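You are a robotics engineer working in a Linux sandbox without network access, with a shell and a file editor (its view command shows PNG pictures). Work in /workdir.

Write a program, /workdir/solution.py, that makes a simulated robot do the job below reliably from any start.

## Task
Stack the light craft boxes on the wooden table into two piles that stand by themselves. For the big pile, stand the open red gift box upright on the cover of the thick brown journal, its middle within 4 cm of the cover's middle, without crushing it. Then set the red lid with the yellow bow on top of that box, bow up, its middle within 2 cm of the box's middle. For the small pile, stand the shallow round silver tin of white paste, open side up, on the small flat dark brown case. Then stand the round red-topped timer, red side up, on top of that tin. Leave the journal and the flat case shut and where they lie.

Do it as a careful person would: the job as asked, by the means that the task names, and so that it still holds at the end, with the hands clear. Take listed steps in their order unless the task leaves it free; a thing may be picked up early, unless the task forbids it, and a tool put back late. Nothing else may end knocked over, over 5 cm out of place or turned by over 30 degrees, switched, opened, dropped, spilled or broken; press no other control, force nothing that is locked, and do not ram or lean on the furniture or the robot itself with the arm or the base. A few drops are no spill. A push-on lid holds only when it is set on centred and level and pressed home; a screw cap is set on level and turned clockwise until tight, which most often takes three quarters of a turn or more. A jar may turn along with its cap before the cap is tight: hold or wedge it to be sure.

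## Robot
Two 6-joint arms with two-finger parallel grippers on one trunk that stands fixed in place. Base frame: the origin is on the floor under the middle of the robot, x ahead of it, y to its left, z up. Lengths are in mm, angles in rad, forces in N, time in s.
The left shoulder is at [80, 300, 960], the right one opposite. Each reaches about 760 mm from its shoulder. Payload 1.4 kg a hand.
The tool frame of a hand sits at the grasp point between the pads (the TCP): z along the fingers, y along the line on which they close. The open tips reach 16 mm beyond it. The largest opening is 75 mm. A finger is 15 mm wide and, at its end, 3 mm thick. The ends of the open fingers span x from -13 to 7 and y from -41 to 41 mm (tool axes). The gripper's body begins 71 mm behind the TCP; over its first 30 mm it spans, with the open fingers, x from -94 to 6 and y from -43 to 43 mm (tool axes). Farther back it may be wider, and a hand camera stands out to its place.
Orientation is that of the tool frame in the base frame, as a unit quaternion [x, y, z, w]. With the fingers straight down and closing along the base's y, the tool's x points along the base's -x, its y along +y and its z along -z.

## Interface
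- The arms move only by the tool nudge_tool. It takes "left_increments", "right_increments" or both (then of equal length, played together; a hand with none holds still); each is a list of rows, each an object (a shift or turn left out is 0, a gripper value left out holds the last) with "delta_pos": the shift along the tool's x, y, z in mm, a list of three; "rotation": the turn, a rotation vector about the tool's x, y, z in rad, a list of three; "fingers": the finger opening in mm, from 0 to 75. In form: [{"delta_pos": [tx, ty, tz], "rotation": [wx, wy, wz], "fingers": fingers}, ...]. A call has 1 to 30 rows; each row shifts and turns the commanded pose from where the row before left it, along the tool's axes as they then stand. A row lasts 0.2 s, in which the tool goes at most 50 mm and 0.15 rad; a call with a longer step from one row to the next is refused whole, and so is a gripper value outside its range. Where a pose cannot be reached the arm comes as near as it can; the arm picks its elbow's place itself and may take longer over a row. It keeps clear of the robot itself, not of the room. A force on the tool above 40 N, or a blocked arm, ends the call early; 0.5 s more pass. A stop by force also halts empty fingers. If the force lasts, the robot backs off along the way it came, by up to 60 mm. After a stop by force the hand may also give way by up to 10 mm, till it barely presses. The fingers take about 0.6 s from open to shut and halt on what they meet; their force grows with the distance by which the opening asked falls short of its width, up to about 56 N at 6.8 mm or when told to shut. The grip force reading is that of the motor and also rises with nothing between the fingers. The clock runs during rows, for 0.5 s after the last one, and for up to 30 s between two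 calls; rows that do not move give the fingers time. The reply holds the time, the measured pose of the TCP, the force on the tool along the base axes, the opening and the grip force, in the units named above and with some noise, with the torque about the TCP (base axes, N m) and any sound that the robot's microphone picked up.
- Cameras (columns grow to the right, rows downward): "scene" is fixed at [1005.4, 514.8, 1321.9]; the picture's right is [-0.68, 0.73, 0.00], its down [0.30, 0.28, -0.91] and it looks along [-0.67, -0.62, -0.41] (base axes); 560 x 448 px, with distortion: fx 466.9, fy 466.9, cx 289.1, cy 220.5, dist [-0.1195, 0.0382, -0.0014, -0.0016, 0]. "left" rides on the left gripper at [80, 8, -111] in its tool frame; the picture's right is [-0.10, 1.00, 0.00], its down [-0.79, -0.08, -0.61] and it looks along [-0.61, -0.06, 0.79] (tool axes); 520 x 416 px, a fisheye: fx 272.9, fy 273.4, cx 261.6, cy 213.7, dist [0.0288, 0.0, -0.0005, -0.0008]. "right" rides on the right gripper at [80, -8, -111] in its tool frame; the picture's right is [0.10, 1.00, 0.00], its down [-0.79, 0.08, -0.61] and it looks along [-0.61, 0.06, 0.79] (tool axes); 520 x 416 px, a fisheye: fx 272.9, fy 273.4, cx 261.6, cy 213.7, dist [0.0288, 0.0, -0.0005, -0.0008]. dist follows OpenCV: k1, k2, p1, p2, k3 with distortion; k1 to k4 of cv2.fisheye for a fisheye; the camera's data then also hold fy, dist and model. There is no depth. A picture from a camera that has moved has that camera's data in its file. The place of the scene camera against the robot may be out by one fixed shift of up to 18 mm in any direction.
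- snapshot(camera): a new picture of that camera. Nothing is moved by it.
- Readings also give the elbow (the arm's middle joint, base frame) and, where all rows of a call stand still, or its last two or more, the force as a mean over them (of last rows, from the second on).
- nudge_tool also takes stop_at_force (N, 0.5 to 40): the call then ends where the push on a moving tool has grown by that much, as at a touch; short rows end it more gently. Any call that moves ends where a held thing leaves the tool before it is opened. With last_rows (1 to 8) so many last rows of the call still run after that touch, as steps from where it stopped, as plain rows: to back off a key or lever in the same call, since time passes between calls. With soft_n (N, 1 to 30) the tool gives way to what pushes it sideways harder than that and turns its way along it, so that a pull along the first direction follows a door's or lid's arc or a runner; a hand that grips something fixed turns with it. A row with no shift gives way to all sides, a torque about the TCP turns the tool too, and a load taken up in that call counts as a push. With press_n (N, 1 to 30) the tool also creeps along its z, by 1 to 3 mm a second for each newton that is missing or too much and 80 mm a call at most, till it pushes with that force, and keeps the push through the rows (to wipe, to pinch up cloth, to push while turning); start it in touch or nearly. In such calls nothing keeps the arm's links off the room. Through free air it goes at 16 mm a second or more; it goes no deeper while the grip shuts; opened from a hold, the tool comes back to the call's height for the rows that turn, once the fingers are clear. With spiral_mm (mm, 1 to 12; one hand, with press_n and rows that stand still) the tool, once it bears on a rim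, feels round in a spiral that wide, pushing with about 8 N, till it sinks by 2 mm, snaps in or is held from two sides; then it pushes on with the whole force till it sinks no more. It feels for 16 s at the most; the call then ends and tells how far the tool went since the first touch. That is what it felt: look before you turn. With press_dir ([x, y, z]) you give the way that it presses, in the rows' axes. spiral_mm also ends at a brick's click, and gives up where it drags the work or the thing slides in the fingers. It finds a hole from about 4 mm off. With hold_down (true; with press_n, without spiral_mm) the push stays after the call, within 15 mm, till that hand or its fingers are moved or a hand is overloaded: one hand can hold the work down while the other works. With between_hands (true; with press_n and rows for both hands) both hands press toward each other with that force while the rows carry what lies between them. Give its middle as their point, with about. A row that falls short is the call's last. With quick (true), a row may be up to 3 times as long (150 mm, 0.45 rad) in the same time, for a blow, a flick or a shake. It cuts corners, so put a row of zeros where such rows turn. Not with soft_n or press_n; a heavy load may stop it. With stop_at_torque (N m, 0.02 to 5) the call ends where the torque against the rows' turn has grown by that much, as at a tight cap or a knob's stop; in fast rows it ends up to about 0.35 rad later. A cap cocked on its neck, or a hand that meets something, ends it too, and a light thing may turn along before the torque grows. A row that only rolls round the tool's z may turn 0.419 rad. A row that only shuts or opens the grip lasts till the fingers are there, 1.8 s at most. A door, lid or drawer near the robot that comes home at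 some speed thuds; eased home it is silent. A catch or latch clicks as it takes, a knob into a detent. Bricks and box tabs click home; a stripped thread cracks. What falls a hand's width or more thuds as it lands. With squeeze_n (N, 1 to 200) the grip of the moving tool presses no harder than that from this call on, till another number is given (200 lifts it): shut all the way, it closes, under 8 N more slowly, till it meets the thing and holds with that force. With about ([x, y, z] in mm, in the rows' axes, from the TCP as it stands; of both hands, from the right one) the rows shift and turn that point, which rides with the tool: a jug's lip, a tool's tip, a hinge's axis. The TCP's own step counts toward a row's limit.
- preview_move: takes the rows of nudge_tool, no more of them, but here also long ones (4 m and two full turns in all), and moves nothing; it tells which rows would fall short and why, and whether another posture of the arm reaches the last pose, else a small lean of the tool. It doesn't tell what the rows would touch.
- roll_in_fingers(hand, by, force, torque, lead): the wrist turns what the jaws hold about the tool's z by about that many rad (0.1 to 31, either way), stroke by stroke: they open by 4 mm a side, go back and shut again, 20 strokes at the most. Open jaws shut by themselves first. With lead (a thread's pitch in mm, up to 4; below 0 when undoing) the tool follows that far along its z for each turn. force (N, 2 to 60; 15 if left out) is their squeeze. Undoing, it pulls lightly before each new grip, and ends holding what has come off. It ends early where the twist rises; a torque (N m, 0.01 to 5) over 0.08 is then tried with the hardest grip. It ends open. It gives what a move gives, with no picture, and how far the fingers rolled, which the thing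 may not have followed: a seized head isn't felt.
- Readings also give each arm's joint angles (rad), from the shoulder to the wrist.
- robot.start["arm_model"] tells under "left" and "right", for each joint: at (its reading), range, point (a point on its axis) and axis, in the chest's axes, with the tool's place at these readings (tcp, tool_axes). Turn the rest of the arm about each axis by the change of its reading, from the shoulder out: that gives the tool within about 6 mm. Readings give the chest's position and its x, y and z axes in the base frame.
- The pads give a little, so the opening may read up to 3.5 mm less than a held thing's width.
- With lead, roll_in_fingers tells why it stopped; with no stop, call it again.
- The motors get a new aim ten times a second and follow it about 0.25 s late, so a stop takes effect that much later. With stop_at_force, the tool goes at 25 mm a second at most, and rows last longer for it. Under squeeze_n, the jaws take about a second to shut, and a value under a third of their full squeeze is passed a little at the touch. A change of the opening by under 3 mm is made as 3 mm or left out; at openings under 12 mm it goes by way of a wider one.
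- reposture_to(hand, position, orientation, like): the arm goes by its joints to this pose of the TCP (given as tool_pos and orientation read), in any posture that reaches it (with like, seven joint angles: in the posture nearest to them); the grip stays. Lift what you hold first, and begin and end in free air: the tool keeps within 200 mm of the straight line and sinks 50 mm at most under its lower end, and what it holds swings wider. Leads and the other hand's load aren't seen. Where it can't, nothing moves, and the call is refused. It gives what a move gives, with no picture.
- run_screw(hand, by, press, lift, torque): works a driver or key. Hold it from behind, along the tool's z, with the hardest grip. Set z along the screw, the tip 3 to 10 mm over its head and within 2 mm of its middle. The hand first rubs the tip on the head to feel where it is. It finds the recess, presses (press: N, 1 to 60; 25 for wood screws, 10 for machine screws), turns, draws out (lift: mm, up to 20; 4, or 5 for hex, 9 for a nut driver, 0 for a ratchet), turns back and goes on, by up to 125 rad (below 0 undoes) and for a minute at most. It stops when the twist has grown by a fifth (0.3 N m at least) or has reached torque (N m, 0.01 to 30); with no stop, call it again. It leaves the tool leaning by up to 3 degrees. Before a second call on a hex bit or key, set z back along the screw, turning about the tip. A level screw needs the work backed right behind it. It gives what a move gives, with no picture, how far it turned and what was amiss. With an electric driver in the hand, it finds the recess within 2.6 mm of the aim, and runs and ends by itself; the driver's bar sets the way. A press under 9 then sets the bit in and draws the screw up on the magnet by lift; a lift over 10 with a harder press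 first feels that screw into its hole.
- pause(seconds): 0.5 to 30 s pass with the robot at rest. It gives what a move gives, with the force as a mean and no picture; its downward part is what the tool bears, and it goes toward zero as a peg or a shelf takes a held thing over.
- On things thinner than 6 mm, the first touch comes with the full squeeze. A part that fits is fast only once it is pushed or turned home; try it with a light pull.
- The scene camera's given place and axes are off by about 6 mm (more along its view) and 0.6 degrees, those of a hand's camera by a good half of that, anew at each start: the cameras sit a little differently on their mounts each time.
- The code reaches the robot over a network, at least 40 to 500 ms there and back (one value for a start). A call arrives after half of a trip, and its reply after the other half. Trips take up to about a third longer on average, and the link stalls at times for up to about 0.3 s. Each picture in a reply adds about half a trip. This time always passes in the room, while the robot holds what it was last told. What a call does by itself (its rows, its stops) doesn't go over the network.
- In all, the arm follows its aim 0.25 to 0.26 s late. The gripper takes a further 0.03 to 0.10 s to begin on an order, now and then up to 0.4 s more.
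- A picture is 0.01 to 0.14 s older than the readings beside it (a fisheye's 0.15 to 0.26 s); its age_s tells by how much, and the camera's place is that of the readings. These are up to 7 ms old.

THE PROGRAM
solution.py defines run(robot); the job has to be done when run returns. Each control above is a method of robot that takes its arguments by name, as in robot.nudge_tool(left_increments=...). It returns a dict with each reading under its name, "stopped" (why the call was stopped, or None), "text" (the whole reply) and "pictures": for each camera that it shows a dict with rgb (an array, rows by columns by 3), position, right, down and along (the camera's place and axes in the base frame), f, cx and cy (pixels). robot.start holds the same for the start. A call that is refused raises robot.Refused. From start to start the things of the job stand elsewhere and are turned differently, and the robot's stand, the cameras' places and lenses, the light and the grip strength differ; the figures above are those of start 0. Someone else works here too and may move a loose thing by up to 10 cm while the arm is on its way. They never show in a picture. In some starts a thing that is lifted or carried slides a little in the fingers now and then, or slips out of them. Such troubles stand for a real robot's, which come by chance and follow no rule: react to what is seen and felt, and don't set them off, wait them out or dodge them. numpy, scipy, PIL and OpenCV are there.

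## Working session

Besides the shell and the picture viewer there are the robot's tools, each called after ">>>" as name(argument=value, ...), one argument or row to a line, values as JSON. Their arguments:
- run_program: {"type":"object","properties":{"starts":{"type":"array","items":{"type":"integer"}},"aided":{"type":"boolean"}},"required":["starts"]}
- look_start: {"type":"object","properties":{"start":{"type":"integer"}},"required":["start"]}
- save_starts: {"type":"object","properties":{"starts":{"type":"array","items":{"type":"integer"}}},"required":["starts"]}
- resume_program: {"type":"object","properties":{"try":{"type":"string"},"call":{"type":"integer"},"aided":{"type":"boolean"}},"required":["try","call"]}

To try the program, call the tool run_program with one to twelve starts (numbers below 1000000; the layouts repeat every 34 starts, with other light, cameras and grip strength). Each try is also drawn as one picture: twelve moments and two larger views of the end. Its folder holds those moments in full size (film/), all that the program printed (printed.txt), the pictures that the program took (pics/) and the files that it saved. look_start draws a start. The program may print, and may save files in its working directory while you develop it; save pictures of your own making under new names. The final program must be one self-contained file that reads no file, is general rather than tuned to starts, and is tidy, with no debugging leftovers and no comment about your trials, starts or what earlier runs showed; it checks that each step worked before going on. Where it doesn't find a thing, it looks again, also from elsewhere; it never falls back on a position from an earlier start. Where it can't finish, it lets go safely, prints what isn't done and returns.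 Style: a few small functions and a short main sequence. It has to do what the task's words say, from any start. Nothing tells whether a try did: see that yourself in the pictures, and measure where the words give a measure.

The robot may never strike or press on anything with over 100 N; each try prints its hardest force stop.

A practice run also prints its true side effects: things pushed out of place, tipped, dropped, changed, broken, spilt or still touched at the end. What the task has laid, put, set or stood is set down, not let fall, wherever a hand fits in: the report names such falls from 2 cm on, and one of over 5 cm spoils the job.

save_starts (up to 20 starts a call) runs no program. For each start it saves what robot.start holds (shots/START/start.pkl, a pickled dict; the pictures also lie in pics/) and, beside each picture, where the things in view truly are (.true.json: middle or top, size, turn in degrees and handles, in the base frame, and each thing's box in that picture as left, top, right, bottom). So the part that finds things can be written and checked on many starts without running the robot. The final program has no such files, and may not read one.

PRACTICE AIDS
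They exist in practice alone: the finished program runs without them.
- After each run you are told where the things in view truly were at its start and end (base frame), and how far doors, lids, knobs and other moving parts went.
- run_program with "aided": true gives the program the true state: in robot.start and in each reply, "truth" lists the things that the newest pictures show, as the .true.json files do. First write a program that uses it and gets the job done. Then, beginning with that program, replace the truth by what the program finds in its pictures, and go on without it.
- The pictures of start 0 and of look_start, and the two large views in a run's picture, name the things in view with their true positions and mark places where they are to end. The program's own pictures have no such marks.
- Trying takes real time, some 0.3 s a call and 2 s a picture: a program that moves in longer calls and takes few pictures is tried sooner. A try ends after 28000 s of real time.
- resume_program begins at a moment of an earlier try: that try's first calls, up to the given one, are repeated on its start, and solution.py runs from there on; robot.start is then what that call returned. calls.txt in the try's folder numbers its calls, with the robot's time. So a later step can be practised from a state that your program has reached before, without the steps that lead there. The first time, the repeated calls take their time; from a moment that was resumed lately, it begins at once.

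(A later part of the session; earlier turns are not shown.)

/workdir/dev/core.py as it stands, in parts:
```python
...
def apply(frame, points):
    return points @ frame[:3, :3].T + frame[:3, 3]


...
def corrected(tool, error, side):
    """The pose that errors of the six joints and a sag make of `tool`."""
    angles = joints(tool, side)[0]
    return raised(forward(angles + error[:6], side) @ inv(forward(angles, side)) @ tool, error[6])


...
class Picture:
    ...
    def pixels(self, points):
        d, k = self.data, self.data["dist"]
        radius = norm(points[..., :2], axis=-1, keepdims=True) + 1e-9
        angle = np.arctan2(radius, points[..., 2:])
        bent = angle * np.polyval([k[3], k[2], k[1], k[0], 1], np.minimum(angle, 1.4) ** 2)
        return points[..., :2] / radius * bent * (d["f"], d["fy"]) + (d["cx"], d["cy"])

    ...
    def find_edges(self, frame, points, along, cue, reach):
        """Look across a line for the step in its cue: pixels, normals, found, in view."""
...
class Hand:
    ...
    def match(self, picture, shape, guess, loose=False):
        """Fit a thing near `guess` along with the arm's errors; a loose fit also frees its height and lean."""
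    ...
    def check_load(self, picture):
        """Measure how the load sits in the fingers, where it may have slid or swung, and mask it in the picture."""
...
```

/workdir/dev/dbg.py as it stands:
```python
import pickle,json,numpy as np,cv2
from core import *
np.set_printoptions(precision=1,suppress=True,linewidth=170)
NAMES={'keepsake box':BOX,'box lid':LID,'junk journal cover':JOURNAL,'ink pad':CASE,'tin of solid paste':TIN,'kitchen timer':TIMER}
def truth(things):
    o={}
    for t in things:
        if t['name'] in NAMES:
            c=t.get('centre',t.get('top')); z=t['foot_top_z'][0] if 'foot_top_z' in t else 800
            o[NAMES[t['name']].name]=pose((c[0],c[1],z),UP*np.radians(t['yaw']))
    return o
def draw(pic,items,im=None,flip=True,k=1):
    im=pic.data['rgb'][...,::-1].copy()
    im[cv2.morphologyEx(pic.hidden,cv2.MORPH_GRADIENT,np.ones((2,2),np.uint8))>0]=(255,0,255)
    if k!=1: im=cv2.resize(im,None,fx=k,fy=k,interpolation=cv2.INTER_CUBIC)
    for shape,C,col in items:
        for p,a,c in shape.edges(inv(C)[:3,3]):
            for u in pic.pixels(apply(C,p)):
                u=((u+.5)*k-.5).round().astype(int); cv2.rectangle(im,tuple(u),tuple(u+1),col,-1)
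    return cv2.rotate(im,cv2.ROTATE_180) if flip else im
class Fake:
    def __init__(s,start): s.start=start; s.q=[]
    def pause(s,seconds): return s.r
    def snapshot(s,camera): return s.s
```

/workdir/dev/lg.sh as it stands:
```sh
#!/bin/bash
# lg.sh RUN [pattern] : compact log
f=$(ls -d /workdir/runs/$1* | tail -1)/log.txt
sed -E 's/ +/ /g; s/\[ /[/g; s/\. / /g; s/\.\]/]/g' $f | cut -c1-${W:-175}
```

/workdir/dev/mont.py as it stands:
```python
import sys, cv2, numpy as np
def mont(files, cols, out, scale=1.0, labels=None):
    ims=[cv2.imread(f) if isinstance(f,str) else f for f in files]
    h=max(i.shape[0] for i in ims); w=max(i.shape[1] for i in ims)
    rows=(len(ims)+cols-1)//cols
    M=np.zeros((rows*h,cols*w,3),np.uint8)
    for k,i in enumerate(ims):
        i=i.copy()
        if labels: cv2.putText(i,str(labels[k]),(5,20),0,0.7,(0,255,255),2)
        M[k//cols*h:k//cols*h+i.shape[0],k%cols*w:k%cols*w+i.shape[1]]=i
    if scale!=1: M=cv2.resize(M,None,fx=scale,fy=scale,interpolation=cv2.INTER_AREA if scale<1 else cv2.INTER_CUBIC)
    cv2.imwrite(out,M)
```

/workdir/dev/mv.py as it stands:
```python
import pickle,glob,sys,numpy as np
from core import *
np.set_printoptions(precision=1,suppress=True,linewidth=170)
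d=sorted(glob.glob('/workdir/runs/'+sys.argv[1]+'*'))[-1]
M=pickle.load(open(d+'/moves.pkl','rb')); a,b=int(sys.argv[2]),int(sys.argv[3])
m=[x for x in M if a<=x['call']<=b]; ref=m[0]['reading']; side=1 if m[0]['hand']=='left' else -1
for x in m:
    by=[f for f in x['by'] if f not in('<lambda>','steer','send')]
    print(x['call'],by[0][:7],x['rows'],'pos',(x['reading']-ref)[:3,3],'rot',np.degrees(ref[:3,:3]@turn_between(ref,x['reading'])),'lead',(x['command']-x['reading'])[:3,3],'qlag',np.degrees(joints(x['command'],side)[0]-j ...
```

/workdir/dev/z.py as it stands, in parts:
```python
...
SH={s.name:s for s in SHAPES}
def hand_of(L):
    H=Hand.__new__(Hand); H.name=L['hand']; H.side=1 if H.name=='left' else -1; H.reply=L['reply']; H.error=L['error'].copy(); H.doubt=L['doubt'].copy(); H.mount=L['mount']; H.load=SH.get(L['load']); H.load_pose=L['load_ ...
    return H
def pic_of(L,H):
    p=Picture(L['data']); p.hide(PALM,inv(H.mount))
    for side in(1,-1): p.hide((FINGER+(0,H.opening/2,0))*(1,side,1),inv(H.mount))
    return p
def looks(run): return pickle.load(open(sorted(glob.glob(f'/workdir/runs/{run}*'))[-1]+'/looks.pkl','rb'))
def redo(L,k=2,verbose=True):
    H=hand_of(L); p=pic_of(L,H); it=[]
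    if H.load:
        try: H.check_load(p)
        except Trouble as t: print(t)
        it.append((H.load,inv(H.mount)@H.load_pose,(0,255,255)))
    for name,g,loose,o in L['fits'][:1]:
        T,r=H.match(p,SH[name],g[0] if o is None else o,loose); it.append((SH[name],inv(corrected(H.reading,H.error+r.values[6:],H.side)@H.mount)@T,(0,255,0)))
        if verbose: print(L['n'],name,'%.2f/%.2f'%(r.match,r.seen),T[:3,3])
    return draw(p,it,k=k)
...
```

>>> run_program(
  starts=[27,24,31,13,29,26],
  aided=true,
)

```text
start 27: the program ran to its end; ended at 309 s after 216 calls; force stops 0; side effects: none; picture: runs/022_start27/film.png
truly, at the start (base frame, mm): keepsake box middle [496.0, -294.0, 848.0], turned -1.0 degrees; junk journal cover top [780.0, -56.0, 837.0], turned -166.0 degrees; box lid middle [482.0, -73.0, 826.0], turned 66.0 degrees; tin of solid paste middle [450.0, 216.0, 812.0], turned -5.0 degrees; ink pad middle [594.0, 98.0, 807.0], turned 29.0 degrees; kitchen timer middle [617.0, 224.0, 817.0], turned -121.0 degrees; ink pad lid middle [594.0, 98.0, 814.0], turned to -0.0 degrees (shut 0.0, open 180.0); dial middle [617.0, 224.0, 848.0], turned to 0.0 degrees (shut 0.0, open 355.0)
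truly, at the end (base frame, mm): keepsake box middle [760.0, -67.0, 886.0], turned 15.0 degrees; box lid middle [761.0, -66.0, 934.0], turned 15.0 degrees; tin of solid paste middle [601.0, 97.0, 828.0], turned -9.0 degrees; ink pad middle [594.0, 98.0, 807.0], turned 29.0 degrees; kitchen timer middle [602.0, 96.0, 853.0], turned -121.0 degrees; dial middle [602.0, 96.0, 884.0], turned to 0.0 degrees (shut 0.0, open 355.0); ink pad lid middle [594.0, 98.0, 814.0], turned to -0.0 degrees (shut 0.0, open 180.0)
truly, parts that move: ink pad lid turns from 0 (shut) to 180 (open) degrees: -0 at the start, -0 to -0 on the way, -0 at the end; dial turns from 0 (shut) to 355 (open) degrees: 0 at the start, 0 to 0 on the way, 0 at the end; journal cover turns from 0 (shut) to 115 (open) degrees: -0 at the start, -0 to -0 on the way, -0 at the end; trigger turns from 0 (shut) to 17 (open) degrees: -0 at the start, -0 to -0 on the way, -0 at the end; filler flap turns from 0 (shut) to 125 (open) degrees: 0 at the start, 0 to 0 on the way, 0 at the end; spray button slides from 0 (shut) to 5 (open) mm: -0 at the start, -0 to -0 on the way, -0 at the end; steam dial turns from 0 (shut) to 120 (open) degrees: 0 at the start, 0 to 0 on the way, 0 at the end; heat dial turns from 0 (shut) to 270 (open) degrees: 0 at the start, 0 to 0 on the way, 0 at the end
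Trying again: the lid is no longer where it was.

start 24: the program ran to its end; ended at 288 s after 254 calls; force stops 0; side effects: none; picture: runs/022_start24/film.png
truly, at the start (base frame, mm): keepsake box middle [556.0, -295.0, 848.0], turned 86.0 degrees; junk journal cover top [782.0, -129.0, 837.0], turned -77.0 degrees; box lid middle [476.0, -105.0, 826.0], turned 123.0 degrees; tin of solid paste middle [437.0, 69.0, 812.0], turned -58.0 degrees; ink pad middle [575.0, 72.0, 807.0], turned 92.0 degrees; kitchen timer middle [518.0, 300.0, 817.0], turned 127.0 degrees; dial middle [518.0, 300.0, 848.0], turned to 0.0 degrees (shut 0.0, open 355.0); ink pad lid middle [575.0, 72.0, 814.0], turned to -0.0 degrees (shut 0.0, open 180.0); wooden clapper middle [498.0, 630.0, 821.0], turned -90.0 degrees; filler flap middle [790.0, 288.0, 914.0], turned to 0.0 degrees (shut 0.0, open 125.0); spray button middle [793.0, 300.0, 943.0], slid to -0.0 (shut 0.0, open 5.0); steam dial middle [797.0, 319.0, 945.0], turned to 0.0 degrees (shut 0.0, open 120.0); iron middle [807.0, 362.0, 880.0], turned -102.0 degrees; heat dial middle [810.0, 376.0, 885.0], turned to 0.0 degrees (shut 0.0, open 270.0); filling cup middle [710.0, -353.0, 847.0], turned 90.0 degrees
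truly, at the end (base frame, mm): keepsake box middle [773.0, -132.0, 886.0], turned 100.0 degrees; box lid middle [772.0, -132.0, 934.0], turned -170.0 degrees; tin of solid paste middle [579.0, 71.0, 828.0], turned -58.0 degrees; ink pad middle [576.0, 72.0, 807.0], turned 92.0 degrees; kitchen timer middle [580.0, 71.0, 853.0], turned 99.0 degrees; dial middle [580.0, 71.0, 884.0], turned to 0.0 degrees (shut 0.0, open 355.0); ink pad lid middle [576.0, 72.0, 814.0], turned to -0.0 degrees (shut 0.0, open 180.0)
truly, parts that move: dial turns from 0 (shut) to 355 (open) degrees: 0 at the start, 0 to 0 on the way, 0 at the end; ink pad lid turns from 0 (shut) to 180 (open) degrees: -0 at the start, -0 to -0 on the way, -0 at the end; filler flap turns from 0 (shut) to 125 (open) degrees: 0 at the start, 0 to 0 on the way, 0 at the end; spray button slides from 0 (shut) to 5 (open) mm: -0 at the start, -0 to -0 on the way, -0 at the end; steam dial turns from 0 (shut) to 120 (open) degrees: 0 at the start, 0 to 0 on the way, 0 at the end; heat dial turns from 0 (shut) to 270 (open) degrees: 0 at the start, 0 to 0 on the way, 0 at the end; journal cover turns from 0 (shut) to 115 (open) degrees: -0 at the start, -0 to -0 on the way, -0 at the end; trigger turns from 0 (shut) to 17 (open) degrees: -0 at the start, -0 to -0 on the way, -0 at the end
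Trying again: the box is no longer where it was.

start 31: the program ran to its end; ended at 79 s after 53 calls; force stops 0; side effects: none; picture: runs/022_start31/film.png
truly, at the start (base frame, mm): keepsake box middle [513.0, -303.0, 848.0], turned 61.0 degrees; junk journal cover top [709.0, -187.0, 837.0], turned -179.0 degrees; box lid middle [508.0, -121.0, 826.0], turned 93.0 degrees; tin of solid paste middle [429.0, 47.0, 812.0], turned 106.0 degrees; ink pad middle [591.0, 164.0, 807.0], turned 83.0 degrees; kitchen timer middle [393.0, 238.0, 817.0], turned 38.0 degrees; dial middle [393.0, 238.0, 848.0], turned to 0.0 degrees (shut 0.0, open 355.0); ink pad lid middle [591.0, 164.0, 814.0], turned to -0.0 degrees (shut 0.0, open 180.0); wooden clapper middle [498.0, 580.0, 821.0], turned -90.0 degrees
truly, at the end (base frame, mm): keepsake box middle [710.0, -188.0, 886.0], turned 92.0 degrees; junk journal cover top [709.0, -187.0, 837.0], turned -179.0 degrees; box lid middle [465.0, -84.0, 826.0], turned 93.0 degrees; tin of solid paste middle [429.0, 47.0, 812.0], turned 106.0 degrees; ink pad middle [591.0, 164.0, 807.0], turned 83.0 degrees; kitchen timer middle [393.0, 238.0, 817.0], turned 38.0 degrees; journal cover middle [709.0, -187.0, 836.0], turned to -0.0 degrees (shut 0.0, open 115.0); junk journal middle [706.0, -187.0, 817.0], turned -179.0 degrees; dial middle [393.0, 238.0, 848.0], turned to 0.0 degrees (shut 0.0, open 355.0); filling cup middle [695.0, -385.0, 847.0], turned 90.0 degrees; ink pad lid middle [591.0, 164.0, 814.0], turned to -0.0 degrees (shut 0.0, open 180.0); trigger middle [860.0, -357.0, 950.0], turned to -0.0 degrees (shut 0.0, open 17.0); water sprayer middle [867.0, -376.0, 897.0], turned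 -70.0 degrees
truly, parts that move: dial turns from 0 (shut) to 355 (open) degrees: 0 at the start, 0 to 0 on the way, 0 at the end; ink pad lid turns from 0 (shut) to 180 (open) degrees: -0 at the start, -0 to -0 on the way, -0 at the end; journal cover turns from 0 (shut) to 115 (open) degrees: -0 at the start, -0 to -0 on the way, -0 at the end; trigger turns from 0 (shut) to 17 (open) degrees: -0 at the start, -0 to -0 on the way, -0 at the end; filler flap turns from 0 (shut) to 125 (open) degrees: 0 at the start, 0 to 0 on the way, 0 at the end; spray button slides from 0 (shut) to 5 (open) mm: -0 at the start, -0 to -0 on the way, -0 at the end; steam dial turns from 0 (shut) to 120 (open) degrees: 0 at the start, 0 to 0 on the way, 0 at the end
Trying again: the lid is no longer where it was.
dev/wrap.py", line 24, in <lambda>
    old=getattr(cls,name); setattr(cls,name,lambda *a,**k: fn(old,*a,**k))
                                                           ~~^^^^^^^^^^^^
  File "/workdir/dev/wrap.py", line 69, in send
    try: return old(H,rows,**k)
                ~~~^^^^^^^^^^^^
  File "/workdir/dev/core.py", line 437, in send
    raise Trouble(f"the {self.name} arm stopped short: {self.reply['stopped'] or 'out of reach'}")
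core.Trouble: the right arm stopped short: out of reach

start 13: the program ran to its end; ended at 287 s after 244 calls; force stops 0; side effects: none; picture: runs/022_start13/film.png
truly, at the start (base frame, mm): keepsake box middle [516.0, -363.0, 848.0], turned 79.0 degrees; junk journal cover top [733.0, -176.0, 837.0], turned 169.0 degrees; box lid middle [430.0, -146.0, 826.0], turned -89.0 degrees; tin of solid paste middle [433.0, -6.0, 812.0], turned -165.0 degrees; ink pad middle [560.0, -22.0, 807.0], turned 0.0 degrees; kitchen timer middle [498.0, 138.0, 817.0], turned 129.0 degrees; dial middle [498.0, 138.0, 848.0], turned to 0.0 degrees (shut 0.0, open 355.0); wooden clapper middle [498.0, 580.0, 821.0], turned -90.0 degrees
truly, at the end (base frame, mm): keepsake box middle [741.0, -185.0, 886.0], turned 93.0 degrees; box lid middle [742.0, -185.0, 934.0], turned -177.0 degrees; tin of solid paste middle [568.0, -26.0, 828.0], turned -147.0 degrees; ink pad middle [561.0, -22.0, 807.0], turned 0.0 degrees; kitchen timer middle [569.0, -27.0, 853.0], turned 116.0 degrees; dial middle [569.0, -27.0, 884.0], turned to 0.0 degrees (shut 0.0, open 355.0); ink pad lid middle [561.0, -22.0, 814.0], turned to -0.0 degrees (shut 0.0, open 180.0)
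truly, parts that move: dial turns from 0 (shut) to 355 (open) degrees: 0 at the start, 0 to 0 on the way, 0 at the end; ink pad lid turns from 0 (shut) to 180 (open) degrees: -0 at the start, -0 to -0 on the way, -0 at the end; journal cover turns from 0 (shut) to 115 (open) degrees: -0 at the start, -0 to -0 on the way, -0 at the end; trigger turns from 0 (shut) to 17 (open) degrees: -0 at the start, -0 to -0 on the way, -0 at the end; filler flap turns from 0 (shut) to 125 (open) degrees: 0 at the start, 0 to 0 on the way, 0 at the end; spray button slides from 0 (shut) to 5 (open) mm: -0 at the start, -0 to -0 on the way, -0 at the end; steam dial turns from 0 (shut) to 120 (open) degrees: 0 at the start, 0 to 0 on the way, 0 at the end; heat dial turns from 0 (shut) to 270 (open) degrees: 0 at the start, 0 to 0 on the way, 0 at the end
Trying again: the case is no longer where it was.

start 29: the program ran to its end; ended at 330 s after 218 calls; force stops 0; side effects: none; picture: runs/022_start29/film.png
truly, at the start (base frame, mm): keepsake box middle [452.0, -301.0, 848.0], turned -110.0 degrees; junk journal cover top [709.0, -145.0, 837.0], turned 5.0 degrees; box lid middle [447.0, -102.0, 826.0], turned 96.0 degrees; tin of solid paste middle [435.0, 40.0, 812.0], turned -40.0 degrees; ink pad middle [560.0, 26.0, 807.0], turned 0.0 degrees; kitchen timer middle [535.0, 179.0, 817.0], turned 20.0 degrees; dial middle [535.0, 179.0, 848.0], turned to 0.0 degrees (shut 0.0, open 355.0); ink pad lid middle [560.0, 26.0, 814.0], turned to -0.0 degrees (shut 0.0, open 180.0); wooden clapper middle [498.0, 630.0, 821.0], turned -90.0 degrees
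truly, at the end (base frame, mm): keepsake box middle [716.0, -145.0, 886.0], turned -81.0 degrees; box lid middle [717.0, -144.0, 934.0], turned 9.0 degrees; tin of solid paste middle [565.0, 25.0, 828.0], turned -41.0 degrees; ink pad middle [561.0, 26.0, 807.0], turned 0.0 degrees; kitchen timer middle [566.0, 25.0, 853.0], turned 4.0 degrees; dial middle [566.0, 25.0, 884.0], turned to 0.0 degrees (shut 0.0, open 355.0); ink pad lid middle [561.0, 26.0, 814.0], turned to -0.0 degrees (shut 0.0, open 180.0)
truly, parts that move: dial turns from 0 (shut) to 355 (open) degrees: 0 at the start, 0 to 0 on the way, 0 at the end; ink pad lid turns from 0 (shut) to 180 (open) degrees: -0 at the start, -0 to -0 on the way, -0 at the end; journal cover turns from 0 (shut) to 115 (open) degrees: -0 at the start, -0 to -0 on the way, -0 at the end; trigger turns from 0 (shut) to 17 (open) degrees: -0 at the start, -0 to -0 on the way, -0 at the end; filler flap turns from 0 (shut) to 125 (open) degrees: 0 at the start, 0 to 0 on the way, 0 at the end; spray button slides from 0 (shut) to 5 (open) mm: -0 at the start, -0 to -0 on the way, -0 at the end; steam dial turns from 0 (shut) to 120 (open) degrees: 0 at the start, 0 to 0 on the way, 0 at the end; heat dial turns from 0 (shut) to 270 (open) degrees: 0 at the start, 0 to 0 on the way, 0 at the end
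Trying again: the hand cannot bring the box to the journal.

start 26: the program ran to its end; ended at 285 s after 174 calls; force stops 0; side effects: none; picture: runs/022_start26/film.png
truly, at the start (base frame, mm): keepsake box middle [490.0, -364.0, 848.0], turned 70.0 degrees; junk journal cover top [716.0, -186.0, 837.0], turned -11.0 degrees; box lid middle [435.0, -185.0, 826.0], turned 80.0 degrees; tin of solid paste middle [439.0, 7.0, 812.0], turned 88.0 degrees; ink pad middle [550.0, 203.0, 807.0], turned -165.0 degrees; kitchen timer middle [428.0, 117.0, 817.0], turned 31.0 degrees; dial middle [428.0, 117.0, 848.0], turned to 0.0 degrees (shut 0.0, open 355.0); ink pad lid middle [550.0, 203.0, 814.0], turned to -0.0 degrees (shut 0.0, open 180.0); wooden clapper middle [498.0, 580.0, 821.0], turned -90.0 degrees
truly, at the end (base frame, mm): keepsake box middle [727.0, -190.0, 886.0], turned 93.0 degrees; box lid middle [728.0, -189.0, 934.0], turned 3.0 degrees; tin of solid paste middle [554.0, 203.0, 828.0], turned 74.0 degrees; ink pad middle [551.0, 203.0, 807.0], turned -165.0 degrees; kitchen timer middle [556.0, 203.0, 853.0], turned 48.0 degrees; dial middle [556.0, 203.0, 884.0], turned to 0.0 degrees (shut 0.0, open 355.0); ink pad lid middle [551.0, 203.0, 814.0], turned to -0.0 degrees (shut 0.0, open 180.0)
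truly, parts that move: dial turns from 0 (shut) to 355 (open) degrees: 0 at the start, 0 to 0 on the way, 0 at the end; ink pad lid turns from 0 (shut) to 180 (open) degrees: -0 at the start, -0 to -0 on the way, -0 at the end; journal cover turns from 0 (shut) to 115 (open) degrees: -0 at the start, -0 to -0 on the way, -0 at the end; trigger turns from 0 (shut) to 17 (open) degrees: -0 at the start, -0 to -0 on the way, -0 at the end; filler flap turns from 0 (shut) to 125 (open) degrees: 0 at the start, 0 to 0 on the way, 0 at the end; spray button slides from 0 (shut) to 5 (open) mm: -0 at the start, -0 to -0 on the way, -0 at the end; steam dial turns from 0 (shut) to 120 (open) degrees: 0 at the start, 0 to 0 on the way, 0 at the end; heat dial turns from 0 (shut) to 270 (open) degrees: 0 at the start, 0 to 0 on the way, 0 at the end
```

```bash
cd /workdir/dev; for s in 27 24 13 29; do echo == $s; W=150 ./lg.sh 022_start$s | grep -B7 -A1 -E "PRINT" | grep -v "^ T" ; done; echo == 31; W=150 ./lg.sh 022_start31 | grep -A22 "PICK lid" | head -30; for s in 27 24 13 29 26; do echo == $s; ./lg.sh 022_start$s | grep -E "lower|NONE|n16|!!|grip \((2|0, 11)" | cut -c1-110; done
```

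```text
== 27
look 9 find right call 48 t74 [436.7 -87.4 952.4] w 74.9
 lid [468.1 -68.6 800 ] [-0 -0 66.4] d [-2.1 3.8] 0.98/1.00/0 err [1.1 0 3.2 0.9 -1.7 3.5]
PICK lid tilt 25 heading 66 bearing 30
look 10 pick_up right call 51 t78 [457.7 -94.9 911.3] w 74.9
 lid NONE 9 [493.7 -106.5 800 ] 0.18/0.74/0
PRINT Trying again: the lid is no longer where it was.
look 11 find right call 57 t87 [432.2 -85 957.5] w 74.9
== 24
look 3 find right call 10 t21 [525.2 -285.9 999 ] w 74.9
 box [552.8 -294.5 800 ] [-0.1 0 85.8] d [-6.5 -1.5] 0.91/0.97/1 err [0.7 -0.5 0.7 0.4 0.7 3 ]
PICK box tilt 72 heading -4 bearing 1
look 4 pick_up right call 13 t25 [483.6 -224.6 947.4] w 74.9
 box [488.2 -315.2 799.9] [-0.1 -0 87.5] d [-64.6 -20.7] 1.00/0.35/2 err [0.9 -1 1 0.4 0.6 4.4]
PRINT Trying again: the box is no longer where it was.
look 5 find right call 19 t32 [453.5 -307.7 998.3] w 74.9
== 13
 grip (0, 16) 71.6 13.7 call 143
look 27 sight left call 148 t188 [546.6 -28.4 882.5] w 71.6
 load tin [1.7 -0.3 0.8] [-0.3 -0.6 0.2] 0.82/0.71 n1 at [550 -29.7 855.6] [0.3 -0.3 -29.4]
 case NONE 9 [586.9 -48.4 800 ] 0.67/0.60/0
 case NONE 10 [884.6 -197 800 ] 0.61/1.00/1 0.55/1.00/0
 lower 8 miss [1.5 -1.5 -2.2] lead [1.5 -3.1 -6 ] call 157
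PRINT Trying again: the case is no longer where it was.
look 28 find left call 166 t207 [389.3 3.9 950.8] w 74.8
== 29
 grip (2.5,) 2.9 3.6 call 26
 grip (0, 11) 2.8 12.0 call 27
look 7 sight right call 32 t54 [501.3 -273 1020.4] w 2.8
 load box [-0.2 -0.1 -1.4] [0.1 -0.3 0.1] 0.99/0.54 n1 at [499.7 -337.1 932.6] [0.3 2.5 -10.3]
 journal [712.3 -156.5 800 ] [0 0 3.4] d [2.1 -1.2] 0.98/1.00/0 err [0.5 0.3 0.7 -2 -2.8 6.1]
 lower 10 miss [3.7 -0.1 -1.2] lead [-2.6 -2.2 -14 ] call 43
PRINT Trying again: the hand cannot bring the box to the journal.
look 8 find right call 52 t83 [480.9 -304.3 999.5] w 74.8
== 31
PICK lid tilt 25 heading 93 bearing 23
look 10 pick_up right call 51 t75 [503.6 -144 911.8] w 74.8
 T e box [710, -188] y92 t0 z837 | x lid [465, -84] y93 t0 z800
 lid [459.9 -79.1 800 ] [0 -0 93.4] d [-41.6 36 ] 0.94/0.90/0 err [0.6 0.1 1.1 0.4 3.5 4.3]
PRINT Trying again: the lid is no longer where it was.
 !! 53 None right hand out of reach, approached as far as the arm can: row 8 (row 8: joint 4 at its end (1 is at the shoulder); short by 11.0 mm and 0
Traceback (most recent call last):
 File "/workdir/dev/core.py", line 884, in stack
 carry(hand, shape, base)
 ~~~~~^^^^^^^^^^^^^^^^^^^
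 File "/workdir/dev/core.py", line 847, in carry
 return turn_lid(hand)
 File "/workdir/dev/core.py", line 833, in turn_lid
 place = pick_up(hand, LID, place, hold)
 File "/workdir/dev/wrap.py", line 24, in <lambda>
 old=getattr(cls,name); setattr(cls,name,lambda *a,**k: fn(old,*a,**k))
 ~~^^^^^^^^^^^^
 File "/workdir/dev/wrap.py", line 65, in pick_up
 log('PICK',shape.name,'tilt %.0f'%(180-np.degrees(np.arccos(hold[2,2]))),'heading %.0f'%heading_of(place),'bearing %.0f'%H.bearing(place)); return ol
 ~~~^^^^^^^^^^^^^^^^^^^^
 File "/workdir/dev/core.py", line 730, in pick_up
 raise Trouble(f"the {shape.name} is no longer where it was")
core.Trouble: the lid is no longer where it was
== 27
 grip (2.5,) 2.3 53.8 call 22
 grip (0, 11) 2.7 13.8 call 23
 lower 7 miss [2.9 0.7 3.3] lead [-1.9 -2.8 -4.8] call 39
 lid NONE 9 [493.7 -106.5 800 ] 0.18/0.74/0
 lid NONE 9 [496.8 -96.6 800 ] 0.15/0.96/0
 lower 6 miss [0.2 0.5 -0.1] lead [-1.4 0.6 -11.4] call 86
 lower 4 miss [1.1 -1.3 -2.1] lead [-2.5 -1 -23.8] call 130
 lid NONE 10 [879.1 -83.3 800 ] 0.51/0.41/2 0.28/0.65/0
 box NONE 10 [878.9 -139.3 800 ] 0.91/0.28/1 0.84/0.28/1
 journal NONE 10 [758.1 475.9 800 ] 0.60/1.00/1 0.58/1.00/0
 lower 6 miss [3.6 -1.3 0 ] lead [-1.6 -0.6 -9.3] call 172
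 lower 6 miss [2.2 -1.7 2.3] lead [3.5 -1.5 6.3] call 209
== 24
 grip (2.5,) 2.1 54.5 call 33
 grip (0, 11) 2.8 13.7 call 34
 lower 10 miss [4 0.9 0.7] lead [-2.3 -1.9 -13.8] call 53
 lower 2 miss [2.1 -0.3 22.2] lead [-7.7 -4 -40.3] call 96
 lower 2 miss [6.9 0.1 23.8] lead [-12.3 -5.8 -43.7] call 115
 lower 2 miss [3.1 0.5 22.3] lead [-7.6 -7 -42.8] call 133
 lower 10 miss [2.6 0 1.4] lead [-8.4 -2.5 -23.2] call 161
 lid NONE 10 [531 251.8 800 ] 0.16/1.00/0 0.15/1.00/0
 box NONE 10 [754.3 224.4 800 ] 0.34/0.96/0 0.32/0.96/0
 journal NONE 10 [673.9 442.6 800 ] 0.67/1.00/0 0.66/1.00/1
 lower 6 miss [2.1 -1.4 0.2] lead [0.6 0.1 -6.4] call 206
 lower 6 miss [1.1 -0.1 1.1] lead [4.2 -3.5 5.3] call 247
== 13
 box NONE 9 [517.1 -380 800 ] 0.12/0.94/0
 grip (2.5,) 2.8 5.6 call 23
 grip (0, 11) 2.8 12.3 call 24
 lower 5 miss [1 1.4 3.2] lead [0.9 -3.8 4.2] call 38
 lower 9 miss [0.9 0.7 -0.9] lead [-0.6 -1.4 -16.6] call 71
 lower 9 miss [4.3 0.3 -2.3] lead [-3.6 -1.7 -15.1] call 110
 lid NONE 10 [563.4 57.8 800 ] 0.19/0.95/0 0.18/0.86/0
 box NONE 10 [614.8 495.9 800 ] 0.29/1.00/0 0.31/0.84/0
 journal NONE 10 [817.1 246.8 800 ] 0.60/0.73/0 0.47/1.00/0
 case NONE 9 [832 229.3 800 ] 0.39/1.00/0
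 case NONE 10 [780.7 -70.1 800 ] 0.62/0.66/0 0.55/0.71/1
 case loose NONE 9 [845 215.5 802.9] 0.62/1.00/0
 case NONE 9 [586.9 -48.4 800 ] 0.67/0.60/0
 case NONE 10 [884.6 -197 800 ] 0.61/1.00/1 0.55/1.00/0
 lower 8 miss [1.5 -1.5 -2.2] lead [1.5 -3.1 -6 ] call 157
 lower 4 miss [2.9 -1.9 0.1] lead [1.6 2.4 -0.3] call 199
 lower 8 miss [4 -3.7 -1.5] lead [0.6 -1.5 -4.6] call 237
== 29
 box NONE 9 [473.2 -292.7 800 ] 0.28/0.95/0
 grip (2.5,) 2.9 3.6 call 26
 grip (0, 11) 2.8 12.0 call 27
 lower 10 miss [3.7 -0.1 -1.2] lead [-2.6 -2.2 -14 ] call 43
 grip (2.5,) 2.3 51.9 call 67
 grip (0, 11) 2.8 13.1 call 68
 lower 10 miss [5.6 1.9 -0.3] lead [-2.7 -3.3 -13.1] call 87
 lower 10 miss [4.7 0.5 -1 ] lead [-4.7 -0.7 -20.7] call 130
 lid NONE 10 [741.7 -193.3 800 ] 0.62/0.40/0 0.51/0.45/0
 box NONE 10 [736.8 217.3 800 ] 0.35/0.93/0 0.34/0.92/0
 journal NONE 10 [670.4 430.1 800 ] 0.69/1.00/0 0.65/1.00/0
 lower 7 miss [3.9 -1.8 -0.6] lead [-1.7 0.4 -7.5] call 174
 lower 6 miss [2.4 -1.7 2.1] lead [1.8 -4.4 11.3] call 211
== 26
 grip (2.5,) 2.9 4.7 call 21
 grip (0, 11) 2.9 12.2 call 22
 lower 11 miss [6.1 1.1 0 ] lead [-5.5 -3.4 -16.4] call 42
 lower 10 miss [4.9 1.1 -0.6] lead [-5 -2.1 -20.7] call 86
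 lid NONE 10 [704.1 -201 800 ] 0.52/0.63/0 0.47/0.68/0
 box NONE 10 [534.1 -45.7 800 ] 0.31/0.77/0 0.27/1.00/0
 lower 7 miss [3.5 -0.4 -1.2] lead [0.1 2.3 -9.1] call 130
 lower 7 miss [2.2 -0.4 -0.1] lead [4.8 0.8 -5.7] call 167
```

```bash
cd /workdir/dev; W=150 ./lg.sh 022_start24 | grep -A26 "PICK lid" | head -34 | tail -25; python mv.py 022_start24 82 97 | cut -c1-130; W=130 ./lg.sh 022_start27 | sed -n 20,75p | grep -v "^look"
```

```text
 T e box [764, -130] y103 t0 z837 | x lid [476, -105] y123 t0 z800
 lid [475.9 -102.4 800.1] [0.1 -0 124.6] d [1.8 -2.5] 0.92/1.00/1 err [0.4 0.2 -0.2 0.5 0.5 2.6]
 home 1 miss [-1.2 0.9 -1.5] turn 0.5 lead [0.7 -3.5 -3.7] slack 82
look 14 pick_up right call 69 t94 [451.7 -76.6 847.5] w 74.5
 T e box [764, -130] y103 t0 z837 | x lid [476, -105] y123 t0 z800
 lid [476.4 -103.8 800 ] [0 -0 124.9] d [0.5 -1.3] 0.99/0.96/0 err [0.4 0.1 -0.2 0.5 0.5 3 ]
 home 3 miss [-0.4 -0.6 -0.9] turn 0.7 lead [2.1 -0.1 4.2] slack 81
 grip (0, 15) 17.5 14.2 call 74
 home 3 miss [-0.5 -0.8 -3.6] turn 0.6 lead [3.2 -1.1 5.3] slack 32
look 15 sight right call 83 t113 [722.6 -131.2 1000.8] w 17.5
 T e box [764, -130] y103 t0 z837 | x lid [753, -124] y-167 t11 z940
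 load lid [0 -0 -0.4] [-0.4 0.5 -0.3] 1.00/0.96 n1 at [759.9 -124.1 956.8] [-8 -6.5 14 ]
 box [766.9 -128.1 837 ] [0 -0 12.4] d [-1.7 -0.5] 0.98/0.52/0 err [0.4 0.1 -0.1 0.5 0.5 3.1]
 home 2 miss [1.4 0.2 -3.8] turn 0.8 lead [-0.2 0 11 ] slack 35
 home 2 miss [0.1 -0.9 -0.2] turn 0.6 lead [0.5 2.3 14.7] slack 44
 home 6 miss [1.8 -0.5 2.6] turn 0.7 lead [-4.4 -4.3 -24.2] slack 35
 lower 2 miss [2.1 -0.3 22.2] lead [-7.7 -4 -40.3] call 96
 home 2 miss [0.6 -0.5 -1.8] turn 0.5 lead [-0.3 2.9 16.6] slack 35
look 16 sight right call 101 t131 [722.2 -130.8 1002.5] w 17.5
 T e box [763, -131] y102 t0 z837 | x lid [752, -126] y-169 t4 z951
 load lid [-2.2 0.1 -2.9] [-1.7 0.3 4.2] 0.99/0.95 n1 at [756.5 -120.7 961.4] [-2.9 -6.2 12.4]
 box [765.4 -125.6 837 ] [0 -0 11.3] d [-1.5 2.5] 0.98/0.52/0 err [0.5 0.2 -0.1 0.5 0.5 3 ]
 home 2 miss [-0.3 0.8 2.7] turn 0.8 lead [0.6 1.8 14.4] slack 37
 home 3 miss [-0.5 0.9 1.5] turn 0.4 lead [1 0.9 8.9] slack 46
 home 6 miss [1.8 -0.1 3.4] turn 1.0 lead [-2.8 -5.6 -25.9] slack 36
84 home_in 1 pos [0. 0. 0.] rot [0. 0. 0.] lead [0.7 0.7 7.9] qlag [-0.4 -0.4 -0.1] f [-5.6 -1.6 -1.1]
85 home_in 1 pos [-1.2  2.3 -0.4] rot [-0.1  0.1  0.1] lead [-0.2  0.  11. ] qlag [-0.9  0.1 -0.4] f [8.3 2.5 0. ]
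86 home_in 2 pos [ -5.2   1.6 -18.4] rot [ 0.3  0.8 -0.5] lead [ 0.7  1.8 15.2] qlag [-1.1  0.1 -1. ] f [8.4 0.7 0.4]
87 home_in 1 pos [ -4.7   2.7 -17.9] rot [ 0.4  0.4 -0.4] lead [ 0.5  2.3 14.7] qlag [-1.2  0.5 -1.5] f [-0.9 -1.4 -0.4]
88 home_in 2 pos [ 5.4 -0.8  1.6] rot [ 1.3 -2.  -0.3] lead [ 1.7 -0.8 -4.8] qlag [ 0.6 -0.1 -0.5] f [4.1 1.  1.4]
89 home_in 3 pos [ 8.6 -2.3 -9. ] rot [ 1.4 -1.6 -0.4] lead [ 1.6 -3.  -9.5] qlag [ 1.  -0.4  0.3] f [-13.4  -4.1  -0.4]
90 home_in 1 pos [ 10.3  -4.  -10.7] rot [ 1.6 -1.6  0.1] lead [  0.5  -3.9 -14.7] qlag [ 1.3 -0.6  1.2] f [-5.4 -0.1  1. ]
91 home_in 1 pos [ 11.3  -4.8 -12.1] rot [ 1.4 -1.3 -0.1] lead [ -1.2  -4.3 -18.8] qlag [ 1.2 -0.1  1.4] f [-0.2  0.5  1.6]
92 home_in 1 pos [ 11.6  -4.8 -12.6] rot [ 1.1 -1.1 -0.2] lead [ -3.   -4.9 -22.6] qlag [1.1 0.6 1.4] f [5.  1.2 3. ]
93 home_in 1 pos [ 11.2  -6.  -15. ] rot [ 0.8 -0.7 -0.4] lead [ -4.4  -4.3 -24.2] qlag [0.9 1.2 1.2] f [2.6 0.7 3.2]
94 glide 5 pos [ 16.8 -10.8 -22.7] rot [ 4.3  5.3 -0.1] lead [ -5.8  -3.9 -33.5] qlag [2.  0.1 2.6] f [-9.2 -1.3  0.9]
95 lower 1 pos [ 16.9 -10.7 -22.9] rot [ 4.4  5.3 -0.2] lead [ -5.9  -3.7 -36.8] qlag [2.  1.  1.8] f [-5.  -1.4  2.9]
96 lower 1 pos [ 18.7 -10.4 -22.9] rot [ 4.5  4.6 -0.1] lead [ -7.7  -4.  -40.3] qlag [1.9 1.4 2.1] f [-2.9 -1.2  5. ]
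97 move 13 pos [-2.9 -0.2  1.4] rot [ 0.4  1.7 -0.3] lead [ 0.1  2.2 14. ] qlag [-1.1  0.3 -1. ] f [ 3.6  0.6 -0.3]
 T e box [496, -294] y-1 t0 z800 | x lid [482, -73] y66 t0 z800
 box [482.3 -294.7 800 ] [-0.1 -0 86.1] d [-0.6 -1 ] 1.00/0.40/0 err [1.2 0.1 3.1 0.9 -1.4 4.1]
 home 3 miss [0.2 -0.2 -0.6] turn 0.3 lead [-3.1 -2.4 -1.9] slack 325
 grip (2.5,) 2.3 53.8 call 22
 grip (0, 11) 2.7 13.8 call 23
 T e box [566, -259] y-2 t24 z916 | x lid [482, -73] y66 t0 z800
 load box [-1.6 -0.3 -1.7] [0 1 -0.2] 1.00/0.25 n1 at [539.2 -256.9 940.4] [0 24.7 -2.3]
 journal [769.9 -56.1 800 ] [-0 0 -166.6] d [9 -0.2] 0.94/1.00/1 err [1 0 3.1 1 -1.4 3.5]
 T e box [759, -64] y11 t1 z849 | x lid [482, -73] y66 t0 z800
 load box [2.2 0 2.6] [-0.2 -1.3 0.2] 1.00/0.32 n1 at [754.1 -58.4 853.7] [0.5 -0.9 11.2]
 home 1 miss [-0.3 1.2 1.6] turn 0.6 lead [2 -2.8 -0.4] slack 8
 lower 7 miss [2.9 0.7 3.3] lead [-1.9 -2.8 -4.8] call 39
 T e box [757, -65] y14 t0 z837 | x lid [482, -73] y66 t0 z800
 box [747.5 -64.5 837 ] [0 -0 13.4] d [-5.4 -2.6] 1.00/1.00/1 err [1.1 0 3.2 0.8 -1.6 3.4]
 T e box [757, -65] y14 t0 z837 | x lid [482, -73] y66 t0 z800
 lid [468.1 -68.6 800 ] [-0 -0 66.4] d [-2.1 3.8] 0.98/1.00/0 err [1.1 0 3.2 0.9 -1.7 3.5]
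PICK lid tilt 25 heading 66 bearing 30
 T e box [757, -65] y14 t0 z837 | x lid [496, -140] y69 t0 z800
 lid NONE 9 [493.7 -106.5 800 ] 0.18/0.74/0
PRINT Trying again: the lid is no longer where it was.
 T e box [757, -65] y14 t0 z837 | x lid [496, -140] y69 t0 z800
 lid NONE 9 [496.8 -96.6 800 ] 0.15/0.96/0
 lid [481.9 -136.8 800 ] [0 -0 69.7] d S 1.00/0.88/0 0.68/0.89/0 err [1.1 0 3.2 0.8 -1.7 3.2]
 T e box [757, -65] y14 t0 z837 | x lid [496, -140] y69 t0 z800
 lid [483.7 -139 800 ] [0 -0 69.5] d [1.8 -2.2] 0.98/1.00/0 err [1.1 -0 3.2 0.9 -1.8 3.7]
 T e box [757, -65] y14 t0 z837 | x lid [496, -140] y69 t0 z800
 box [747.2 -60.9 837 ] [0 -0 14.1] d [-0.3 3.3] 1.00/1.00/0 err [1 0 3.2 0.8 -1.8 4.2]
PICK lid tilt 25 heading 69 bearing 21
 T e box [757, -65] y14 t0 z837 | x lid [496, -140] y69 t0 z800
 lid [484.2 -139.4 800 ] [0 -0 69.5] d [-0.2 -0.5] 0.93/0.97/0 err [1 -0.1 3.2 0.8 -1.8 4.1]
 home 1 miss [1.7 -0.2 1.5] turn 0.4 lead [-4.4 0.1 -6.3] slack 98
 T e box [757, -65] y14 t0 z837 | x lid [496, -140] y69 t0 z800
 lid [482.8 -136.5 800 ] [0 -0 69.9] d [-1.4 2.9] 0.95/0.79/0 err [1 -0.1 3.1 0.7 -1.9 3.6]
 home 2 miss [-0.8 -0.2 -1.4] turn 0.1 lead [-2.9 1.2 -3.3] slack 98
 grip (0, 15) 17.6 13.2 call 74
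 T e box [757, -65] y14 t0 z837 | x lid [495, -141] y-20 t1 z844
 load lid [0.6 0.3 -0.4] [-0.2 -0.2 -0.2] 0.97/0.89 n1 at [482.6 -137.6 846.1] [0.7 -0.2 -19.5]
 home 1 miss [1 -0.8 0.3] turn 0.4 lead [-1.5 1.6 -4.8] slack 110
 lower 6 miss [0.2 0.5 -0.1] lead [-1.4 0.6 -11.4] call 86
 T e box [757, -65] y14 t0 z837 | x lid [496, -141] y-21 t0 z800
 lid [485 -139.6 800 ] [0 0 -20.4] d [2.2 -3.1] 0.98/1.00/0 err [1 -0.1 3.2 0.8 -1.9 3.6]
 T e box [757, -65] y14 t0 z837 | x lid [496, -141] y-21 t0 z800
```

```bash
cd /workdir/dev; ./lg.sh 022_start13 | grep -A9 "survey left" | cut -c1-120; cat > t10.py <<'E'
from z import *
ims=[]
for run,n in [a.split(':') for a in sys.argv[2:]]:
    L=looks(run)[int(n)-1]; H=hand_of(L); p=pic_of(L,H); it=[]
    if H.load: H.check_load(p)
    sh=SH[sys.argv[1]]
    for name,g,loose,o in L['fits']:
        if name!=sh.name: continue
        T,r=max((H.match(p,sh,x) for x in g),key=lambda t:t[1].match); C=inv(corrected(H.reading,H.error+r.values[6:],H.side)@H.mount)@T; print(run,n,'%.2f/%.2f'%(r.match,r.seen),T[:3,3]); break
    k=3; im=draw(p,[],k=k,flip=False)
    for pts,al,cue in sh.edges(inv(C)[:3,3]):
        px,nm,found,iv=p.find_edges(C,pts,al,cue,2); c=p.pixels(apply(C,pts))
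        for u,v,f,i,q in zip(c,px,found,iv,apply(C,pts)):
            if i: col=(0,0,255) if not f else (0,255,0) if norm(u-v)<max(1.4,.9*273/norm(q)) else (0,255,255); u=((u+.5)*k-.5).round().astype(int); cv2.rectangle(im,tuple(u),tuple(u+1),col,-1)
    c=(p.pixels(apply(C,np.array([[0,0,10.]])))[0]*k).astype(int); im=np.pad(im,((400,400),(400,400),(0,0)))
    ims.append(im[c[1]+400-250:c[1]+400+250,c[0]+400-330:c[0]+400+330][::-1,::-1].copy())
mont(ims,3,'m.png')
E
python t10.py case 022_start13:27 016:24 016:40 022_start13:21 022_start13:24 022_start26:17
```

```text
look 20 survey left call 119 t148 [299.8 216.5 1100.1] w 75.0
 T paste [433, -6] y-165 t0 z800 | timer [498, 138] y129 t0 z800
 lid NONE 10 [563.4 57.8 800 ] 0.19/0.95/0 0.18/0.86/0
 box NONE 10 [614.8 495.9 800 ] 0.29/1.00/0 0.31/0.84/0
 timer [530.3 135.5 800 ] [-0 -0 0] d S 0.99/1.00/1 0.99/1.00/1 err [1.3 0.8 0.2 1.2 -0.2 -0.5]
 tin [466.2 -10.7 800 ] [-0 -0 0] d S 0.98/1.00/0 0.67/0.94/0 err [1.8 0.8 0.3 1.4 -0 -0.2]
 case [869.5 241.7 800 ] [0 0 109.1] d S 0.77/0.90/0 0.72/1.00/0 err [1.7 0.9 0.5 1.4 0.2 -0.1]
 journal NONE 10 [817.1 246.8 800 ] 0.60/0.73/0 0.47/1.00/0
look 21 find left call 122 t156 [705.7 244.4 913.1] w 75.0
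 T paste [433, -6] y-165 t0 z800 | timer [498, 138] y129 t0 z800
022_start13 27 0.67/0.60 [586.9 -48.4 800. ]
016 24 0.80/1.00 [519.5  97.  800. ]
016 40 0.78/0.72 [528.2 102.3 800. ]
022_start13 21 0.39/1.00 [832.  229.3 800. ]
```

```bash
cd /workdir/dev; python t10.py case 022_start13:27 016:24 016:40 022_start13:20 022_start13:23 022_start26:15 2>&1 | tail -7; ./lg.sh 022_start13 | grep -A14 "look 21" | grep -v "^ T" | cut -c1-120; for r in 017_start1 017_start2 017_start3 022_start27 022_start24 022_start29 022_start26; do ./lg.sh $r | grep -E "^ case" | grep -oE "[01]\.[0-9]+/[01]\.[0-9]+/[0-9]+" | head -6| tr '\n' ' '; echo; done
```

```text
022_start13 27 0.67/0.60 [586.9 -48.4 800. ]
016 24 0.80/1.00 [519.5  97.  800. ]
016 40 0.78/0.72 [528.2 102.3 800. ]
022_start13 20 0.40/1.00 [865.3 230.2 800. ]
022_start13 23 0.92/1.00 [555.2 -30.  800. ]
022_start26 15 0.74/1.00 [556.5 201.9 800. ]
look 21 find left call 122 t156 [705.7 244.4 913.1] w 75.0
 case NONE 9 [832 229.3 800 ] 0.39/1.00/0
 case NONE 10 [780.7 -70.1 800 ] 0.62/0.66/0 0.55/0.71/1
 case loose NONE 9 [845 215.5 802.9] 0.62/1.00/0
look 22 seek left call 125 t162 [301.6 214.4 1096.8] w 75.0
 case [586.5 -21.1 800 ] [-0 -0 0.6] d S 0.98/0.84/1 0.97/0.84/0 err [1.6 1.1 0.9 1.5 0.9 -0.3]
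look 23 find left call 128 t167 [490 -8.6 942.7] w 75.0
 case [555.2 -30 800 ] [-0 -0 1.3] d [-31.4 -8.9] 0.92/1.00/0 err [2.1 0.8 1.1 1.5 1 0.5]
look 24 find left call 131 t170 [421.9 11.2 948.9] w 75.0
 tin [428.5 -12.3 800 ] [-0 -0 0] d [-21.7 -9.6] 0.76/1.00/0 err [2 0.8 1.2 1.5 1 1.1]
PICK tin tilt 30 heading -45 bearing -40
1.00/1.00/0 0.77/1.00/0 0.63/1.00/1 0.96/1.00/0 0.51/1.00/1 0.50/1.00/0 
1.00/0.86/0 0.73/1.00/0 0.63/1.00/0 1.00/1.00/2 1.00/0.99/1 0.78/1.00/2 
1.00/1.00/0 0.74/0.75/1 0.66/1.00/0 1.00/1.00/0 0.74/0.72/0 0.50/1.00/0 
0.77/1.00/0 0.61/1.00/0 1.00/1.00/1 0.77/1.00/0 0.90/1.00/1 0.94/0.73/0 
1.00/1.00/0 0.66/0.88/1 1.00/1.00/0 1.00/1.00/0 0.97/1.00/0 0.82/0.69/0 
1.00/0.80/0 1.00/0.80/1 0.98/1.00/0 0.73/0.74/1 0.97/1.00/1 0.91/0.70/0 
0.89/1.00/0 0.48/1.00/0 0.99/1.00/1 0.77/0.76/0 0.74/1.00/1 0.80/0.69/0 
```

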